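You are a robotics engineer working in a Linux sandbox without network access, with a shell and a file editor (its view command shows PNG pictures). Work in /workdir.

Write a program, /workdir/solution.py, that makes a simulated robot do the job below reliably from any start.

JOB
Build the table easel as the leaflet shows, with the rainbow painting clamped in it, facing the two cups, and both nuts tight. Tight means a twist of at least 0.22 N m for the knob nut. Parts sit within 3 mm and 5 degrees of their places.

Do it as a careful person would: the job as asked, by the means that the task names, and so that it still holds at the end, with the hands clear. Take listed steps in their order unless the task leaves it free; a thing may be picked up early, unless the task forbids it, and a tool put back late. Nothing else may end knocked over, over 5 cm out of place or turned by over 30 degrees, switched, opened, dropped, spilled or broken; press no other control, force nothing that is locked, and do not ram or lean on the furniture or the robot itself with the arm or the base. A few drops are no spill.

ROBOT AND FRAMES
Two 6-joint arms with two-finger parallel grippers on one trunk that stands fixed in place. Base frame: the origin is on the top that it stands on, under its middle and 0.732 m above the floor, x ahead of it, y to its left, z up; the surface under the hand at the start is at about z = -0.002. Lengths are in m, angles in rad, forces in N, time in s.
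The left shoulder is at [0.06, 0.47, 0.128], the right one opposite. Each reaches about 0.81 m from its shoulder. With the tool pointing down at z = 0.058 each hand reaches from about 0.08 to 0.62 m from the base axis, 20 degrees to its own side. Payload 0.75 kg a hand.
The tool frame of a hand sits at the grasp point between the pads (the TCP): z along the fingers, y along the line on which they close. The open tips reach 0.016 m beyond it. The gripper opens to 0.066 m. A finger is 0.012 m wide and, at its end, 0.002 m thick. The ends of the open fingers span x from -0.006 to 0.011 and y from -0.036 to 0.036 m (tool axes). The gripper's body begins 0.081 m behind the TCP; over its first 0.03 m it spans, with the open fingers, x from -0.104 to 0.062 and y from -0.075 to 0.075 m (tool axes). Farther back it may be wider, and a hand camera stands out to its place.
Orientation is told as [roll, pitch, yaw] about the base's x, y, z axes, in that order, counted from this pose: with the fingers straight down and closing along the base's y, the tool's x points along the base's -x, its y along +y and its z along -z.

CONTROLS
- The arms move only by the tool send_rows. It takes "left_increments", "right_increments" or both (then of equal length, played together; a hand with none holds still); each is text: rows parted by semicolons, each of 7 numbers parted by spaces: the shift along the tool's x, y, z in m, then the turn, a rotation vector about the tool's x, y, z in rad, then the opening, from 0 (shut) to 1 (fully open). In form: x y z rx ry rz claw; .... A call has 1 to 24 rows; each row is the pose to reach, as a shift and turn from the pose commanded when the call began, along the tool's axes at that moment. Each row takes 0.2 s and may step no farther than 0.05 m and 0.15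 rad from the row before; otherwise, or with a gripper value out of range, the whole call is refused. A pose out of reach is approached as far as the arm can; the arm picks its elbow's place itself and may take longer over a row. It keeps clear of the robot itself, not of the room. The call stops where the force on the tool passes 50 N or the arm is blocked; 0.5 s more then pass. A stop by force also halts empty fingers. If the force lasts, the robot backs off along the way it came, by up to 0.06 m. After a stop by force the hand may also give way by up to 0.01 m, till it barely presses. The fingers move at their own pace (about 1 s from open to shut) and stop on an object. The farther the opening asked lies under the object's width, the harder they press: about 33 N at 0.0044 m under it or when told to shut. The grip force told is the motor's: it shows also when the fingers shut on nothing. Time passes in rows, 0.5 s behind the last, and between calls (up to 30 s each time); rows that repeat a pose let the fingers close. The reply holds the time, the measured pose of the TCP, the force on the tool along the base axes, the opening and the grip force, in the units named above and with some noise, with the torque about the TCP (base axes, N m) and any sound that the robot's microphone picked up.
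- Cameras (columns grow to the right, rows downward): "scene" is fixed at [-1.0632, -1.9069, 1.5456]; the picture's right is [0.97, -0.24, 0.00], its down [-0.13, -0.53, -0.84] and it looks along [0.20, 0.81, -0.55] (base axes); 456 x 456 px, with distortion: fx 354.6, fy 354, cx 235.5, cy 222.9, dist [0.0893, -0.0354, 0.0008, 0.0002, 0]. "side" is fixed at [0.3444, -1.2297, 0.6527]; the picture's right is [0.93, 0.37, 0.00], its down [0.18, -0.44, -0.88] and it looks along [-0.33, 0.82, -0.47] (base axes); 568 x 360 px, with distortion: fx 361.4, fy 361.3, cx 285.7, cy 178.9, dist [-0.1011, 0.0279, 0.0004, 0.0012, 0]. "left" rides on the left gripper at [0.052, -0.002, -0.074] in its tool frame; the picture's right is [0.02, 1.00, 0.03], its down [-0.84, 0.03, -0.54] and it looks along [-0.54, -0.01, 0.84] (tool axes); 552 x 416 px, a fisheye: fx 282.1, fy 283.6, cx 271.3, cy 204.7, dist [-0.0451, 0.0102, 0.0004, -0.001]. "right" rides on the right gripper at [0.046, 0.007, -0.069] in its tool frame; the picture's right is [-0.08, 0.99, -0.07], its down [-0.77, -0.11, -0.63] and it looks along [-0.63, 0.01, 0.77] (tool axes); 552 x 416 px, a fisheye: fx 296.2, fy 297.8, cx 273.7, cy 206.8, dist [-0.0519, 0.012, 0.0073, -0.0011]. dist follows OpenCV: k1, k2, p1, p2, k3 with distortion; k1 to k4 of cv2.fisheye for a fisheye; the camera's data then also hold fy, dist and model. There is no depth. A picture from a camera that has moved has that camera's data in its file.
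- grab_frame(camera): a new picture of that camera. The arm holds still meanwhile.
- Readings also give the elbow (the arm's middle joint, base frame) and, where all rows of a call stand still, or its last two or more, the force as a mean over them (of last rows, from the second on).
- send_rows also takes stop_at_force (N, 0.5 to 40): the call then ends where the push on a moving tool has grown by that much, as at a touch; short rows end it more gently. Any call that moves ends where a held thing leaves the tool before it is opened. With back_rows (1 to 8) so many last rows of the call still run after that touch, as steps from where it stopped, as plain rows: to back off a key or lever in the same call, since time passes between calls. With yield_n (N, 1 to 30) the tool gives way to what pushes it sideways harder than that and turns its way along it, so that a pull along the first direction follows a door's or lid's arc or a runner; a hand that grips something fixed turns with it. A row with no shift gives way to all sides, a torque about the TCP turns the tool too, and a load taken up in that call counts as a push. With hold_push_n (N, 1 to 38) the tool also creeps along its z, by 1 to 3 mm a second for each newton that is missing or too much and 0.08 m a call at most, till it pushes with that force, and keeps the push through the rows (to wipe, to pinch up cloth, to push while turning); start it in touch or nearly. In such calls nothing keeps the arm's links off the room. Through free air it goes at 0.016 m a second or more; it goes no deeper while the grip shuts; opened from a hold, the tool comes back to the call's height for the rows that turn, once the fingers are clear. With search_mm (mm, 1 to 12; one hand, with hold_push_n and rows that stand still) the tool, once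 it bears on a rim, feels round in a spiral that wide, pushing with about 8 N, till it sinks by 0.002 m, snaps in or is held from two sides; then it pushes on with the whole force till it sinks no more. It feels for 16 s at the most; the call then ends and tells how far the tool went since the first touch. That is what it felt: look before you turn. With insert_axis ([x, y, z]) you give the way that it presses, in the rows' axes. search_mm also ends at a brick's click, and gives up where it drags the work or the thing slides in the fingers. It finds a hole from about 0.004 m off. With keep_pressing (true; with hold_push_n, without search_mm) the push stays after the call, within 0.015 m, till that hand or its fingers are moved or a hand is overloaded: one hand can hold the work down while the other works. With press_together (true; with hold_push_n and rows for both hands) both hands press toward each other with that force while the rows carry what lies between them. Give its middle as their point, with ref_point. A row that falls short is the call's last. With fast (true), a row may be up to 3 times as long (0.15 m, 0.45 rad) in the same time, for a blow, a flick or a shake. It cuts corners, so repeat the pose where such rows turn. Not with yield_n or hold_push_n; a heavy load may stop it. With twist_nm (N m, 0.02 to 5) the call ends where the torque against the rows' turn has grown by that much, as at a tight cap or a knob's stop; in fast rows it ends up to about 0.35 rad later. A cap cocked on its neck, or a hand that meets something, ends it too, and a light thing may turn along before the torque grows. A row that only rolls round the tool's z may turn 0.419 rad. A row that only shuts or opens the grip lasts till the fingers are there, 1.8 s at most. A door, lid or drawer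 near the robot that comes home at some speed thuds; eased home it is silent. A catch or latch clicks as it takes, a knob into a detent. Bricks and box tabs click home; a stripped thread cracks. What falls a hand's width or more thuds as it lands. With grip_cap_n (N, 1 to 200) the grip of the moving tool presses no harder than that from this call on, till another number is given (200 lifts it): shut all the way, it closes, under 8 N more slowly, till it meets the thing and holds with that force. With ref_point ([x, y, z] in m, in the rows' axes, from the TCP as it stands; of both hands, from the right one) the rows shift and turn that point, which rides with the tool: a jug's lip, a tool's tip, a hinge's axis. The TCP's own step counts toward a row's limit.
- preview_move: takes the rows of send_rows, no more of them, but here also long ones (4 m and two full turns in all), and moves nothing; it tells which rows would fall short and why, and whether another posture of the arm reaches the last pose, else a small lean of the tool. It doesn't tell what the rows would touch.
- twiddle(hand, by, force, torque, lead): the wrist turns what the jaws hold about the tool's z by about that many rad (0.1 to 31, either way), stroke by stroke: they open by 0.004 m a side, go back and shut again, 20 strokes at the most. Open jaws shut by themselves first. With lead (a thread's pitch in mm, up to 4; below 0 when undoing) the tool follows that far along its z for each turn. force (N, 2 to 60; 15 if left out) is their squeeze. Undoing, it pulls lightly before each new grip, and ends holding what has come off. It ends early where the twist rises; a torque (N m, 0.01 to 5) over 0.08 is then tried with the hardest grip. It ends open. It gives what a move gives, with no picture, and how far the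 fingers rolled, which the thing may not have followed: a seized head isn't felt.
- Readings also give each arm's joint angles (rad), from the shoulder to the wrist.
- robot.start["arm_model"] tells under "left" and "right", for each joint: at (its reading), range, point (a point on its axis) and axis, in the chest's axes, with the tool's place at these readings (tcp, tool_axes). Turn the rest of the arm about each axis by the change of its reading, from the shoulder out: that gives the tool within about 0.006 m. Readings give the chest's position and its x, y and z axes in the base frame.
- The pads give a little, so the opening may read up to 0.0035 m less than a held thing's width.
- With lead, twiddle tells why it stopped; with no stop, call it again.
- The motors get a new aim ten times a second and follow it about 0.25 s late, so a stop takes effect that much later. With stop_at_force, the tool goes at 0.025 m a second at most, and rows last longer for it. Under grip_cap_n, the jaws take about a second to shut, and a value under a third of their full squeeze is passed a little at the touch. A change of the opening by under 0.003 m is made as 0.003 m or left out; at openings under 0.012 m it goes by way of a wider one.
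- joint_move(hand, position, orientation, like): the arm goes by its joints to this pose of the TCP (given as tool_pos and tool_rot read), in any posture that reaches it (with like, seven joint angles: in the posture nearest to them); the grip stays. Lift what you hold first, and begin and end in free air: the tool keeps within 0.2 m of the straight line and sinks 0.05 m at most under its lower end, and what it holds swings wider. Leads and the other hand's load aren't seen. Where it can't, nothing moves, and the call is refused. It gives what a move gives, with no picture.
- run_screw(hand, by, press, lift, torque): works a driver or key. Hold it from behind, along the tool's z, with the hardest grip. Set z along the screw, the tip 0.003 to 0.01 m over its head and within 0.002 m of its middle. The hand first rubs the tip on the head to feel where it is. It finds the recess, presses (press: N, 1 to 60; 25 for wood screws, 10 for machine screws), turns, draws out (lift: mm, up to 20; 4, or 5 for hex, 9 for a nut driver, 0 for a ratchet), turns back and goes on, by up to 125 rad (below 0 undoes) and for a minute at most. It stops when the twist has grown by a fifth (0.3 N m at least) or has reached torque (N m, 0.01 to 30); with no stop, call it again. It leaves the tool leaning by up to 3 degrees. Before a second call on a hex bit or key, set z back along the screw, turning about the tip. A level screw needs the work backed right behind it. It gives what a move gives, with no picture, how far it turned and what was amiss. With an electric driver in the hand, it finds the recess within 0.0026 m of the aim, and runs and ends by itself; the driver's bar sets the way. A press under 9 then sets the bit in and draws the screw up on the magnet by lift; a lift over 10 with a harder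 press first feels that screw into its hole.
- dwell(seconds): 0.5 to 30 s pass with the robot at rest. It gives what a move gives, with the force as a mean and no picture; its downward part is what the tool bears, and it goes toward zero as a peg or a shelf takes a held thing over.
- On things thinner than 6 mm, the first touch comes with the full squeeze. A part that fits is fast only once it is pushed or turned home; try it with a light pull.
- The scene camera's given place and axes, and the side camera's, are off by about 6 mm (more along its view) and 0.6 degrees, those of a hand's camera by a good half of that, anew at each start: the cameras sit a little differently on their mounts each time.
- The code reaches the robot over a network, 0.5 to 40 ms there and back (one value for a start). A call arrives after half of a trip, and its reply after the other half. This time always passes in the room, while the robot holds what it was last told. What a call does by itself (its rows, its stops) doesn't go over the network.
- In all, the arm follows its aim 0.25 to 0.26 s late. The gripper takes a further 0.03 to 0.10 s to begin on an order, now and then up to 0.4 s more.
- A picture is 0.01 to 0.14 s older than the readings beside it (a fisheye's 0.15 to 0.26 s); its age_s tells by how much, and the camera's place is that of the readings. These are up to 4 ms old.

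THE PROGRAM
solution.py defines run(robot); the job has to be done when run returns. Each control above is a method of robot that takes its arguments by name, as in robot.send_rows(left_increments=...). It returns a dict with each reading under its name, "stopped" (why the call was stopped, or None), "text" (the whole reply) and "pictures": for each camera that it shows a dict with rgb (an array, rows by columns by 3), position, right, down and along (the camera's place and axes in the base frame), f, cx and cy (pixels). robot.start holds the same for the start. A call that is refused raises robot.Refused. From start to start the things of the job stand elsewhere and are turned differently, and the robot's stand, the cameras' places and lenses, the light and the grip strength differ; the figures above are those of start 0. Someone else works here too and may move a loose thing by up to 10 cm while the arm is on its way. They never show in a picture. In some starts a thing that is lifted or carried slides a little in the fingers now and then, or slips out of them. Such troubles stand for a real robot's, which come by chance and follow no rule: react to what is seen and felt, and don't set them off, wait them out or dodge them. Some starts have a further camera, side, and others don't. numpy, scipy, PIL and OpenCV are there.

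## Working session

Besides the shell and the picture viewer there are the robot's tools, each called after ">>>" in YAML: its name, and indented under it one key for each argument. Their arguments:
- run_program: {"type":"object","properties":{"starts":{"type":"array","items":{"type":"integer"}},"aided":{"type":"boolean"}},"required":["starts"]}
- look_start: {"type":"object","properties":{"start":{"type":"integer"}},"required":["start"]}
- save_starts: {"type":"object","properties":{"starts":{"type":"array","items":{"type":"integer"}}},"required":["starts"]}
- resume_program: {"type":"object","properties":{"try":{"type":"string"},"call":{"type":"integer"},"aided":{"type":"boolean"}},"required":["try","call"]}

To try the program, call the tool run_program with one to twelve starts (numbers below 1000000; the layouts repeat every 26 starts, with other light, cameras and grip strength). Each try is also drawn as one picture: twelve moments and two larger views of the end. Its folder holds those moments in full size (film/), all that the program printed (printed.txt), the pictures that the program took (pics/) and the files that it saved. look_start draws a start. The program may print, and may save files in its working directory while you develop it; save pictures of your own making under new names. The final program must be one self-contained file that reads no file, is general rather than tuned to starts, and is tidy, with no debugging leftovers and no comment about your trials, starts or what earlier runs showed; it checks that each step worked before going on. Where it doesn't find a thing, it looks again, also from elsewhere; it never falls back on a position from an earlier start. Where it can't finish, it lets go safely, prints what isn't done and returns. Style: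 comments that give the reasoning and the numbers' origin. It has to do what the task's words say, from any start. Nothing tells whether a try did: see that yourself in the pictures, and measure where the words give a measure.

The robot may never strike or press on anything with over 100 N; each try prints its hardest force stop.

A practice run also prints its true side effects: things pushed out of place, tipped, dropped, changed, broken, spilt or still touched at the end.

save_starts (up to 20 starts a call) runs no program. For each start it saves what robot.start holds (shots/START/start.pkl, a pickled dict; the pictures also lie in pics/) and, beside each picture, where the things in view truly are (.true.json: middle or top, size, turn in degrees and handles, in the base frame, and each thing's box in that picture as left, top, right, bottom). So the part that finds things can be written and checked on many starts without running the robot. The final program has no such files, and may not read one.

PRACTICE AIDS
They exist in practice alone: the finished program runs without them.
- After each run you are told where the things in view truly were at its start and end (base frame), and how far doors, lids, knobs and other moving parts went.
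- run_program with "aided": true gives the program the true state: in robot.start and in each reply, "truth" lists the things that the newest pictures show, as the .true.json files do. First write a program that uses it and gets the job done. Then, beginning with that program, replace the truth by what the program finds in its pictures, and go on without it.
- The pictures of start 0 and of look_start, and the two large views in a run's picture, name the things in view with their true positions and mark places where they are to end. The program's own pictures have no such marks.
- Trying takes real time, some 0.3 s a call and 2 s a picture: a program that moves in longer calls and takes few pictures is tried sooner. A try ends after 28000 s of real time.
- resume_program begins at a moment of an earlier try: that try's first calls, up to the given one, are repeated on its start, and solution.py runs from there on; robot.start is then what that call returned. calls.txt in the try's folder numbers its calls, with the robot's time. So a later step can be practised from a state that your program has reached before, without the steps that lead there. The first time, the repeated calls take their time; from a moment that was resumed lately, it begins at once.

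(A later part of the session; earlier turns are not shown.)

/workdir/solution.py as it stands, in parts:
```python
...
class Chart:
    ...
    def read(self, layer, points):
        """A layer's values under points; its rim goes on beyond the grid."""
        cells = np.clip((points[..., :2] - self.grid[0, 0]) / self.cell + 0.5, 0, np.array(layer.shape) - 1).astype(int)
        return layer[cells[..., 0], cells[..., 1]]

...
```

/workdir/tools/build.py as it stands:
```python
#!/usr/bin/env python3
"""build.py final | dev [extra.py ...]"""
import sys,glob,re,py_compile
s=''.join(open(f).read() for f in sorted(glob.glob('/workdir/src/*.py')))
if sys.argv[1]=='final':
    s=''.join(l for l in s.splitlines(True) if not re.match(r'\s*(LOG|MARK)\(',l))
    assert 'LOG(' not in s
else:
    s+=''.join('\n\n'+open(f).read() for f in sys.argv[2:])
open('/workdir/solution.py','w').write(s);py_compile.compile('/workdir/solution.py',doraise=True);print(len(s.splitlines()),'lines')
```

```bash
cd /workdir && ls && wc -l src/* && python3 tools/build.py final && wc solution.py && python3 -c "import ast;ast.parse(open('solution.py').read())" && df -h . | tail -1 && nproc && free -g
```

```text
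068: 220,219,222,223,224 ok (re-placing the built easel works); 174 slotted block pushed; 242 base ended ON the peg board
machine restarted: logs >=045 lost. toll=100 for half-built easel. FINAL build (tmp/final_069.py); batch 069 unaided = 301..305
069 (final, unaided): 301-304 ok (303: 1 slip); 305 foot rail slipped -> floor
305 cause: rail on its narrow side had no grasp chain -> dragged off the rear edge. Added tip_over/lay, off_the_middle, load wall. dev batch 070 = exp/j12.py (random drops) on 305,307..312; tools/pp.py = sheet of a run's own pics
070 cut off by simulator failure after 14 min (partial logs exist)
__pycache__
exp
pics
runs
shots
solution.py
src
src_bak1
src_bak2
src_bak3
start0
tmp
tools
   146 src/a_geom.py
    83 src/b_kin.py
   140 src/c_solids.py
    66 src/d_parts.py
   208 src/e_belief.py
   335 src/f_vision.py
   218 src/g_find.py
   224 src/h_arm.py
   134 src/i_space.py
   349 src/j_plan.py
   208 src/k_look.py
   446 src/l_hand.py
   335 src/m_job.py
  2892 total
2862 lines
  2862  19135 152226 solution.py
/dev/vda        252G  6.1G   76G   8% /
2
               total        used        free      shared  buff/cache   available
Mem:               3           0           3           0           0           3
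Swap:              0           0           0
```

```bash
cd /workdir && cat src/l_hand.py
```

```text
# ----------------------------------------------------------------------------
# Taking, setting down and fitting parts
# ----------------------------------------------------------------------------

IN_HAND = ((0.7, 0.7), (5, 8), (8, 30))      # mm and degrees by which a held part may have slid
SWING = 7 * DEG      # near things, the hand turns no farther than this without a new plan
HANG = 7 * MM      # how far over the table the painting hangs when it is stood up
Push = namedtuple("Push", "cost arm hold point face balls radii")


def touches(point, headings, leans, rolls):
    """Poses of the tool with the shut tips at a point, and the hand leaning by so many degrees toward each heading."""
    return np.array([pose(rot((a + math.pi / 2) * Z) @ rot(lean * DEG * X) @ TOOL_DOWN, point) @ roll @ shift(*-TIP)
                     for a in headings for lean in leans for roll in ring(rolls)])


def ends_mixed_up(picture, upright):
    """An upright's outline hardly tells its ends apart. Does its peg hole show where the other end would have it?"""
    face = np.sign(upright.local(picture.locate().eye)) * UPRIGHT.high * X
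    line = upright.world(face + np.outer(SHOULDER - PEG_HOLE + np.arange(-24, 25), MM * Z))
    light = picture.tones[0][picture.cell(picture.project(line[picture.shows(line)]))]
    # The hole is darker than the wood beside it by 0.6 and more, the grain by 0.2 at the most.
    return len(light) > 0 and (ndimage.grey_closing(light, 13) - light).max() > 0.45


class Fitter(Bench):

    def handling(self, part, *custom):
        """After a setback the costs are shaken up, so that the same thing isn't tried again and again."""
        handling = Handling(part, self.arms, self.ground, *custom)
        handling.holding += self.random.uniform(0, 0.5 * min(self.setbacks, 4), handling.holding.shape)
        return handling

    def reach(self, arm, part, hold, opening, out, beyond=0.0, push=4 * MM):
        """Bring the tool to a pose on a part, looking twice more on the way in. Tells how far short it stopped."""
        if arm.other.release is None:
            self.park(arm.other)
        arm.grip(opening)
        self.go(arm, arm.postures(moved(part.T @ hold, STANDOFF * out))[0])
        for _ in range(2):
            picture = arm.picture()
            self.review(picture, but=[part])
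            quality = self.track(picture, part, AT_REST[:1 if part.seat else 2])
            if quality is not None and quality < 0.4 and not part.seat:
                raise Trouble(f"the {part.name} is no longer where it was")
            start = moved(part.T @ hold, STANDOFF * out)
            if max(arm.miss(start, [PAD], out)) > 2 * MM:
                arm.settle(start, -out, [PAD], 1 * MM)
        arm.release = opening
        return STANDOFF - arm.glide(start, -out, STANDOFF + beyond, 8 * MM, push)

    def pinch(self, part, arm, grasp):
        size = self.belief.size
        hold = part.kind.grasps(size)[grasp]
        LOG("take", arm.side, part.name, part.kind.pads[grasp][:3, 3] * 1e3, hold[:3, 2], hold[:3, 0])
        short = self.reach(arm, part, hold, part.kind.openings(size)[grasp], withdrawal(part.T @ hold),
                           push=(8 if part is self.base else 4) * MM)
        if short > 2 * MM:
            arm.wish = arm.posture      # a finger has come down on a board
        if short < 7 * MM:      # the tips still reach the point to be held
            arm.shut()
        LOG("gone", gap(part.T @ hold, arm.T) * 1e3, "width", round(arm.width * 1e3, 1))
        # The pads give by up to 3.5 mm.
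        if not -4.5 * MM < arm.width - part.kind.widths[grasp] * size < 1 * MM:
            raise Trouble(f"the fingers didn't close on the {part.name}")

    def take(self, part, arm, grasp):
        """Pinch a part and count it as the hand's load. Closing centres it between the pads and squares it to them."""
        self.pinch(part, arm, grasp)
        pad = scaled(part.kind.pads[grasp], self.belief.size)
        actual = pad @ small(gap(np.eye(4), inv(part.T @ pad) @ arm.T @ shift(*PAD)) * [1, 0, 1, 0, 1, 0])
        part.put(arm.T @ shift(*PAD) @ inv(actual), spread((1.5, 0.3, 1.5), (1.5, 2, 1), actual), arm)
        arm.load = part

    def pick_up(self, handling, costs):
        """Lift a part off the table by the cheapest grasp. Tells the arm."""
        arm, grasp = handling.best(costs)
        try:
            self.take(handling.part, arm, grasp)
        except Trouble:
            handling.part.tumbled = True      # it may lie otherwise than it seemed
            raise
        arm.straight(moved(arm.T, 1.5 * STANDOFF * Z))
        self.check_hold(arm)
        arm.load.tries = 0
        return arm

    def check_hold(self, arm, picture=None):
        """See how the load sits in the fingers. Only the hand's own camera can follow a long slide."""
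        picture = picture or arm.picture()
        self.review(picture, but=[arm.load])
        if picture.arm is arm:
            if arm.load.name == "upright" and ends_mixed_up(picture, arm.load.body):
                LOG("ENDS mixed up")
                arm.load.turn_over()
                arm.load.may_have_moved(8, 1)
            self.track(picture, arm.load, IN_HAND)
        elif (self.track(picture, arm.load, IN_HAND[:2]) or 0) < 0.5:
            self.check_hold(arm)

    def let_go(self, arm):
        """Open the hand and draw it back."""
        opening, arm.load, arm.release = arm.release, None, None
        arm.wish = arm.posture      # take the push off first, or the hand would spring forward
        arm.grip(opening)
        arm.straight(moved(arm.T, STANDOFF * withdrawal(arm.T)), 0.2)

    def draw_off(self, arm, away):
        """Take the shut tips off a part. They open a little, so that it can't stay caught between them."""
        arm.straight(moved(arm.T, 8 * MM * away), 0.1)
        arm.release = 12 * MM
        self.let_go(arm)

    def set_down(self, arm, T, give=np.eye(4)):
        """Set the load down at T. give is how far the fingers are to have turned or slid on it by then."""
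        part = arm.load
        lowest = apply(T @ inv(part.value) @ give @ part.value, part.shape.corners * self.belief.size)[:, 2].min()
        touching = moved(T, max(-lowest, 0) * Z)
        self.go(arm, arm.postures(moved(touching, 1.5 * STANDOFF * Z) @ inv(part.value) @ give)[0])
        self.check_hold(arm)
        start = moved(touching, 10 * MM * Z) @ inv(part.value) @ give
        if norm(gap(arm.T, start)[3:]) > SWING:
            raise Trouble(f"the {part.name} has turned in the fingers")
        arm.settle(start, -Z, [PAD], 2 * MM)
        arm.glide(start, -Z, 11 * MM + abs(lowest), 4 * MM, push=3 * MM)
        Rest(part.shape, T[2, :3]).put(part, T, 3, 3)
        self.let_go(arm)

    def put_aside(self, arm):
        """Set down what the hand holds, however it holds it."""
        arm.shut()
        self.check_hold(arm)
        # It may have swung or slid so that it can't be laid flat. Then the table turns it back, or it drops a little.
        self.lay(arm, np.outer([0, -6, 6], self.setbacks * DEG * Y), 3 * MM * self.setbacks)

    def tip_over(self, arm):
        """Let the load fall onto another side: past 27 degrees, a rail no longer stands on its narrow one."""
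        part = arm.load
        self.lay(arm, np.outer([-45, 45], DEG * X), 18 * MM)
        part.tumbled = True

    def lay(self, arm, turns, short):
        """Set the load down on a free spot, with the hand tilted by one of these turns and that much farther back."""
        self.park(arm.other)
        part, pad = arm.load, shift(*PAD)
        gives = [pad @ turn(by) @ shift(z=-short) @ inv(pad) for by in turns]
        holds = part.kind.alike[:, None] @ inv(part.value) @ gives
        handling = self.handling(part, holds.reshape(-1, 4, 4), arm.release)
        handling.holding[:] = np.inf
        handling.holding[self.arms.index(arm)] = np.tile(2 * turns.any(1), len(holds))
        spot, costs = handling.stopover(self.random)
        same, give = divmod(handling.best(costs)[1], len(gives))
        self.set_down(arm, spot @ part.kind.alike[same], gives[give])

    def lower(self, arm):
        """The last resort for a load that can't be brought to a free spot: straight down, as far as it will go."""
        arm.load.fall()
        arm.load = None
        arm.regain_aim()
        arm.glide(arm.T, -Z, arm.T[2, 3], 8 * MM)

    def ways_out(self, part):
        """Slides toward more room and easier reach (0.35 m from a shoulder), best first: the ends of three legs.

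        A part that is propped up first goes a little away from what is near, or it would pull its prop along.
        """
        def outside(cells):
            return (sides[:, :2] @ cells.T + sides[:, 2:]).max(0)

        def reaches_in(cells):
            """How far these cells reach into the part's outline along each route, 1 being its middle."""
            gaps = np.array([[outside(cells - by).min(initial=0.03) for by in row] for row in slides.grid])
            return slides.read(gaps, routes) / outside(body.middle[None, :2])

        body, ground, slides = part.body, self.ground, Chart([], (-0.25,) * 2, (0.25,) * 2, 5 * MM)
        sides, grid = ConvexHull(body.world(part.shape.corners)[:, :2]).equations, ground.chart.grid
        away = outside(grid.reshape(-1, 2)).reshape(ground.clutter.shape)
        clutter = ground.clutter + (away < 10 * MM)      # its own shadow shows as clutter
        taken = grid[(ground.gaps(clutter, self.belief.bodies(but=[part])) <= 0) & (away < 0.3)]
        fixed = grid[(ground.gaps(clutter + 1, self.belief.fixed) <= 0) & (away < 0.3)]
        propped = abs(part.T[2, :3]).max() < math.cos(2 * DEG)
        off = propped * 25 * MM * unit((body.middle[:2] - taken[outside(taken) < 30 * MM]).sum(0))
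        bend, end = self.random.normal(0, 0.05, (50000, 2)), self.random.uniform(-0.22, 0.22, (50000, 2))
        routes = np.r_[np.linspace(off, bend, 15), np.linspace(bend, end, 25)]
        # A board that reaches in by up to 0.6 is only nudged aside. The leaflet shouldn't be touched at all.
        into, into_fixed = reaches_in(taken), reaches_in(fixed)
        nudge, shove, knock = [np.maximum(depth.max(0) - np.maximum(depth[0], least), 0)
                               for depth, least in ((into, -0.1), (into, 0.6), (into_fixed, 0))]
        out = cdist(body.middle[:2] + end, [arm.kin.shoulder[:2] for arm in self.arms])
        out = out.max(1) if part.needs_both_hands else out.min(1)
        length = np.hypot(*(bend - off).T) + np.hypot(*(end - bend).T)
        astray = off_the_middle(body.middle[:2] + np.array([0 * end, bend, end]))
        order = np.argsort(0.15 * nudge + shove + 2 * knock + 0.1 * into[-1] + abs(out - 0.35) + 0.3 * length
                           + 2 * astray[-1].sum(1) + (np.hypot(*end.T) < 40 * MM))
        order = order[(astray <= astray[0]).all((0, 2))[order]]
        while len(order):
            yield np.c_[[off, bend[order[0]], end[order[0]]], np.zeros(3)]
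            order = order[np.hypot(*(end[order] - end[order[0]]).T) > 25 * MM]

    def drag(self, part):
        """Slide a part that no hand can take where it lies, under the shut fingertips."""
        body, ways = part.body, list(self.ways_out(part))[:40]
        level = Rest(part.shape, np.sign(part.T[2, 1]) * Y)
        yaw = heading(part.T[:3, :3] @ level.R[0])
        ends = [level.at(body.middle[:2] + legs[-1, :2], yaw, self.belief.size) for legs in ways]
        useful = (legs for legs, T in zip(ways, ends)
                  if not part.needs_both_hands or len(self.ways_to_raise(part, T)) > 20)
        legs = next(useful, ways[0])
        plumb = body.middle * [1, 1, 0] + np.outer(np.arange(0, 0.2, 0.5 * MM), Z)
        top = plumb[body.distance(plumb) < 0][-1]
        tools = inv(part.T) @ touches(top + 8 * MM * Z, np.arange(12) * math.pi / 6, (10, 28, 42, 52), 4)
        handling = self.handling(part, tools)
        costs = handling.at([moved(part.T, by) for by in (0 * Z, *legs)], [0 * Z]).max(0) + handling.slant([part.T])[0]
        arm, k = handling.best(costs + handling.holding)
        LOG("drag", arm.side, part.name, legs.ravel() * 1e3, (part.T @ tools[k])[:3, 2])
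        self.reach(arm, part, tools[k], 0.0, Z, 14 * MM)
        part.put(moved(part.T, legs[-1]), spread(6, 10))
        part.tumbled = True
        for T in [moved(arm.sent, by) for by in legs]:
            arm.straight(T, 0.2)
        self.draw_off(arm, Z)

    def ways_to_push(self, part, poses, face, point):
        """The cheapest ways to keep the shut tips on a point of a part's face while it goes through these poses."""
        T, askew = poses[0], np.array([-42, -28, -12, 12, 28, 42]) * DEG      # askew, only a corner of the tips touches
        before = point + 7 * MM * face
        path = np.array([apply(T, before + STANDOFF * face)] + [apply(stage, before) for stage in poses[::2]])
        tools = touches(path[1], heading(T[:3, :3] @ face) + askew, (37, 41, 45, 49), 4)
        tools = np.array([shift(*by) @ tools for by in path - path[1]])
        first, last = self.handling(part, inv(T) @ tools[1]), self.handling(part, inv(poses[-1]) @ tools[-1])
        costs = first.at([moved(T, by) for by in path - path[1]], [0 * Z]).max(0) + first.holding + last.holding
        # With their edge level, the tips touch where they are aimed.
        costs += np.repeat(askew ** 2, 16) + abs(tools[1, :, 2, 0])
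        costs += 2 * (self.ground.chart.read(self.ground.clutter, path[:2]) < 5 * MM).mean()
        costs[np.array([arm.kin.elbow_room(tools[0]) < 0 for arm in self.arms])] = np.inf
        return [Push(costs[a, k], arm, first.grasps[k], point, face, *arm.balls(arm.postures(tools[:, k])[0], 0))
                for a, arm in enumerate(self.arms) for k in np.argsort(costs[a])[:12] if np.isfinite(costs[a, k])]

    def ways_to_raise(self, part, T):
        """The ways to tip a painting that lies at T onto an edge, best first: its poses, and the two hands' pushes."""
        half, up = PAINTING.high * self.belief.size, np.sign(T[2, 1]) * Y
        ways = []
        for end in (X, -X, Z, -Z) if T[2, :3] @ up > math.cos(8 * DEG) else ():
            pivot, side = shift(*-half * (end + up)), np.cross(end, up)
            poses = np.array([moved(T @ pivot @ turn(t * math.pi / 2 * side) @ inv(pivot), t * HANG * Z)
                              for t in np.linspace(0, 1, 13)])
            swept = np.array([Body(PAINTING, stage, self.belief.size).world(PAINTING.sparse) for stage in poses[4:]])
            if min(body.distance(swept).min() for body in self.belief.bodies(but=[part])) < 4 * MM:
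                continue
            sides = [self.ways_to_push(part, poses, face, half * (face + end) - 14 * MM * end)
                     for face in (side, -side)]
            for one, two in itertools.product(*sides):
                apart = ((cdist(a, b) - one.radii[:, None] - two.radii).min() for a, b in zip(one.balls, two.balls))
                if one.arm is not two.arm and min(apart) > 8 * MM:
                    ways.append((poses, one, two))
        return sorted(ways, key=lambda way: way[1].cost + way[2].cost)

    def stand_up(self, part, poses, *pushes):
        """Stand a lying painting on an edge. It is wider than a hand opens, so both lift it between their shut tips.

        Held near one end, it swings down. As the squeeze fades it comes to hang plumb, and then slides to the table.
        """
        def squeeze(stages, forces):
            rows = {}
            for _, arm, _, point, face, *_ in pushes:
                path = [moved(arm.sent, apply(T, point + 2.5 * MM * face) - apply(arm.sent, TIP)) for T in stages]
                rows.update(arm.pressing(path, -np.outer(forces, part.T[:3, :3] @ face)))
            arm.call("send_rows", **rows)
            LOG("  tip", *[(gap(push.arm.sent, push.arm.T)[:3] * 1e3).round() for push in pushes], TR('paint'))

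        poses = inv(part.T) @ poses
        for push in pushes:
            LOG("stand up", push.arm.side, push.face, (part.T @ push.hold)[:3, 2:].T.ravel())
            self.reach(push.arm, part, push.hold, 0.0, part.T[:3, :3] @ push.face, 4.5 * MM)
        lying, *rising, hanging = part.T @ poses
        part.put(moved(hanging, -HANG * Z), spread(6, 6))
        part.tumbled = True
        squeeze([lying] * 4 + rising + [hanging], [1.5, 3] + [4] * (len(rising) + 3))      # N: some times its weight
        for _ in range(2):
            for arm in self.arms:      # make up for the arms' sag
                arm.trim = arm.trim + arm.postures(moved(arm.T, 0.8 * gap(arm.T, arm.sent)[2] * Z))[0] - arm.posture
            squeeze([hanging] * 2, [4] * 2)
        squeeze([hanging] * 24, np.linspace(4, -4, 24))
        for push in pushes:
            self.draw_off(push.arm, part.T[:3, :3] @ push.face)

    def rearrange(self, part):
        """Do something about a part that no hand can take as it lies."""
        ways = self.ways_to_raise(part, part.T) if part.needs_both_hands else []
        if ways:
            self.stand_up(part, *ways[0])
        else:
            self.drag(part)

    def fetch(self, seats):
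        """Take up the part, with the grasp, that suits one of these seats best. Tells the arm and the seat."""
        kind = seats[0].kind
        loose = [part for part in self.parts if part.kind is kind and not part.seat]
        if not any(part.known for part in loose):
            self.search(loose[0])
        # Of two alike parts, the one farther in goes first, and to the seat that is farther from the other one.
        known = sorted((part for part in loose if part.known), key=lambda part: abs(part.T[1, 3]))
        part = known[self.setbacks // 2 % len(known)]
        seat = max(seats, key=lambda seat: sum(norm(gap(seat.T, other.T)[:3]) for other in known if other is not part))
        for _ in range(6):
            self.inspect(part)
            handling = self.handling(part)
            here = handling.on_table(part.T) + handling.holding
            finish = handling.in_seat(seat).min(0)
            spot, by_table = handling.stopover(self.random, here, finish)
            LOG("fetch", part.name, "direct", (here + finish).min(), "by table", by_table.min(), "here", here.min(), "finish", finish.min())
            part.tries += 1
            if part.tries % 5 == 0 and part.body.world(part.shape.corners)[:, 2].min() < 3 * MM:
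                self.drag(part)      # something unseen is in the way there
            elif (here + finish).min() < by_table.min():
                return self.pick_up(handling, here + finish), seat
            elif np.isfinite(by_table.min()) or not np.isfinite(finish.min()):
                self.set_down(self.pick_up(handling, by_table), spot)
            elif np.isfinite(here.min()) and part.rests != kind.rests:
                self.tip_over(self.pick_up(handling, here))
            else:
                self.rearrange(part)
        raise Trouble(f"no grasp of the {part.name} suits its place")

    def doubt(self, part, seat):
        """How unsure it is, across the way in, where a held part's guides are against what they are to meet."""
        across, doubts = np.eye(3) - np.outer(seat.way, seat.way), []
        for point, host in zip(seat.guides(seat.before(seat.depth)), [host.part for host in seat.hosts] or [self.base]):
            A = across @ twists(shift(*-point))[:3] @ (part.jacobian() - host.jacobian())
            doubts.append(math.sqrt(np.trace(A @ self.belief.cov @ A.T)))
        return max(doubts)

    def watch(self, arm, seat, eyes):
        """Have the other hand look at the held part and its seat together: then the arms' errors drop out."""
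        mouth = seat.guides(seat.before(seat.depth))
        points = (mouth[:, None] + 14 * MM * np.vstack([np.eye(3), -np.eye(3)])).reshape(-1, 3)
        distance = 0.11 + norm(mouth[-1] - mouth[0]) / 3
        picture = self.view(points, distance, elevation=(5, 70), unlike=eyes[-2:]) or arm.picture()
        eyes.append(picture.eye)
        self.check_hold(arm, picture)

    def carry(self, arm, seat):
        """Bring the held part before its seat, in that one of its alike poses which suits the arm best."""
        part, space = arm.load, Space(arm, self.ground, but=[arm.load], other_arm=False)
        stages = np.array([seat.before(back) for back in np.linspace(0, seat.depth + STANDOFF, 6)])
        postures, margin = arm.postures(stages[:, None] @ part.kind.alike @ inv(part.value))
        # The balls that stand for the hand are up to 2 mm stouter than it is.
        gaps = np.min([space.clearance(stage, arm.release, reaching_in=True) for stage in postures], 0) + 2 * MM
        costs = strain(margin.min(0) + 0.03) + np.where(gaps > 0, 2 * MM / (abs(gaps) + 0.2 * MM), np.inf)
        if not np.isfinite(costs.min()):
            raise Trouble(f"as it is held now, the {part.name} can't be put in")
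        part.relabel(inv(part.kind.alike[costs.argmin()]))
        self.go(arm, postures[-1, costs.argmin()])

    def check_face(self, arm):
        """Some parts show only from the front which way up they are. So the other hand has a look from there."""
        part, front = arm.load, -arm.load.T[:3, 1]
        picture = self.close_up(part, (-5, 20), side=front) or self.close_up(part, (20, 50), side=front)
        if not picture:
            raise Trouble(f"no hand finds a place to look at the {part.name}'s front from")
        quality, fitted = self.track(picture, part, IN_HAND) or 0, self.belief.save()
        part.turn_over()
        if (self.track(picture, part, IN_HAND) or 0) > quality + 0.05:
            raise Trouble(f"the {part.name} is upside down")
        self.belief.restore(fitted)

    def fit(self, arm, seat):
        """Carry the held part to its seat and put it in."""
        part = arm.load
        try:
            self.carry(arm, seat)
            self.insert(arm, seat)
        except Trouble:
            if part.tumbled and norm(gap(part.T, seat.T)[:2]) < 60 * MM:      # lost there, it may have fallen in
                seat.receive(part)
                seat.expect(0)
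            raise

    def insert(self, arm, seat):
        """Put the held part into its seat. Where it meets an edge on the way, back off and look again."""
        def tool(back, aside=0.0):
            return moved(seat.before(back), aside * self.base.T[:3, 1]) @ inv(part.value)

        part, eyes, run_up = arm.load, [], 5 * MM
        if part.name in ("painting", "clamp bar"):
            self.check_face(arm)
        for _ in range(6):
            self.check_hold(arm)
            for look in range(5):
                guides = seat.guides(part.value)
                across, along = arm.miss(tool(seat.depth + run_up), guides, seat.way)
                LOG("insert miss", round(across * 1e3, 1), round(along * 1e3, 1), "doubt", round(self.doubt(part, seat) * 1e3, 2))
                if self.base.missed:
                    self.inspect(self.base)
                    across = np.inf
                if across > 15 * MM or norm(gap(arm.T, tool(seat.depth))[3:]) > SWING:
                    self.park(arm.other)
                    self.carry(arm, seat)
                    guides = seat.guides(part.value)
                if across > 0.7 * MM or along > 3 * MM:
                    arm.settle(tool(seat.depth + run_up), seat.way, guides, (0.5 if look else 1.5) * MM)
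                if look and across < 3 * MM and self.doubt(part, seat) < (0.4 + 0.15 * look) * MM:
                    break
                self.watch(arm, seat, eyes)
            for end, aside in seat.narrows * self.belief.size:
                gone = arm.glide(tool(seat.depth, aside), seat.way, end, 3 * MM, push=6 * MM)
                LOG("entered", round(gone * 1e3, 1), "of", round(end * 1e3, 1))
                if gone < end - 1 * MM:
                    break
            else:
                seat.receive(part)
                arm.glide(tool(0, seat.aft), seat.way, 1 * MM, 8 * MM)
                LOG("short", np.array(seat.offset()) * 1e3)
                return self.leave(arm)
            LOG("blocked at", gap(seat.before(seat.depth), part.T) * 1e3, DEV['reply'][arm.side + '_contact_force'], arm.other.picture() and '')
            arm.straight(tool(seat.depth + run_up), 0.1)
            self.unsettle()
        raise Trouble(f"the {part.name} doesn't go in")

    def leave(self, arm):
        """Let go of a part that has gone in."""
        arm.load.seat.expect(max(arm.load.seat.offset()[0], 0))
        self.unsettle()
        self.let_go(arm)

    def press(self, seat):
        """With the shut fingertips, push a peg home, or the painting along its groove to the middle."""
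        part, off = seat.part, (inv(seat.part.T) @ seat.T)[:3, 3]
        if part.name == "peg":
            way, point, far = Z, PEG.low * Z, off[2] + 2.5 * MM      # that much more as the upright yields
        else:
            way = np.sign(off[0]) * X
            point, far = PAINTING.low * way, abs(off[0]) - 1.7 * MM      # leaning, the tips touch that much early
        face = pose(frame(way, Y), point * self.belief.size - 3 * MM * way)
        tools = np.array([face @ turn(a * Z) @ turn(lean * DEG * X) @ roll @ shift(*-TIP)
                          for a in np.arange(16) * math.pi / 8 for lean in (20, 35, 50) for roll in ring(2)])
        handling, way = self.handling(part, tools), part.T[:3, :3] @ way
        arm, k = handling.best(handling.at([part.T], [-STANDOFF * way])[0] + handling.holding)
        LOG("press", part.name, arm.side, tools[k][:3, 2], round(far * 1e3, 1))
        self.reach(arm, part, tools[k], 0.0, -way, 3 * MM + far, push=7 * MM)
        arm.straight(moved(arm.T, -6 * MM * way), 0.1)
        self.let_go(arm)
        seat.expect(0)
        self.unsettle()
```

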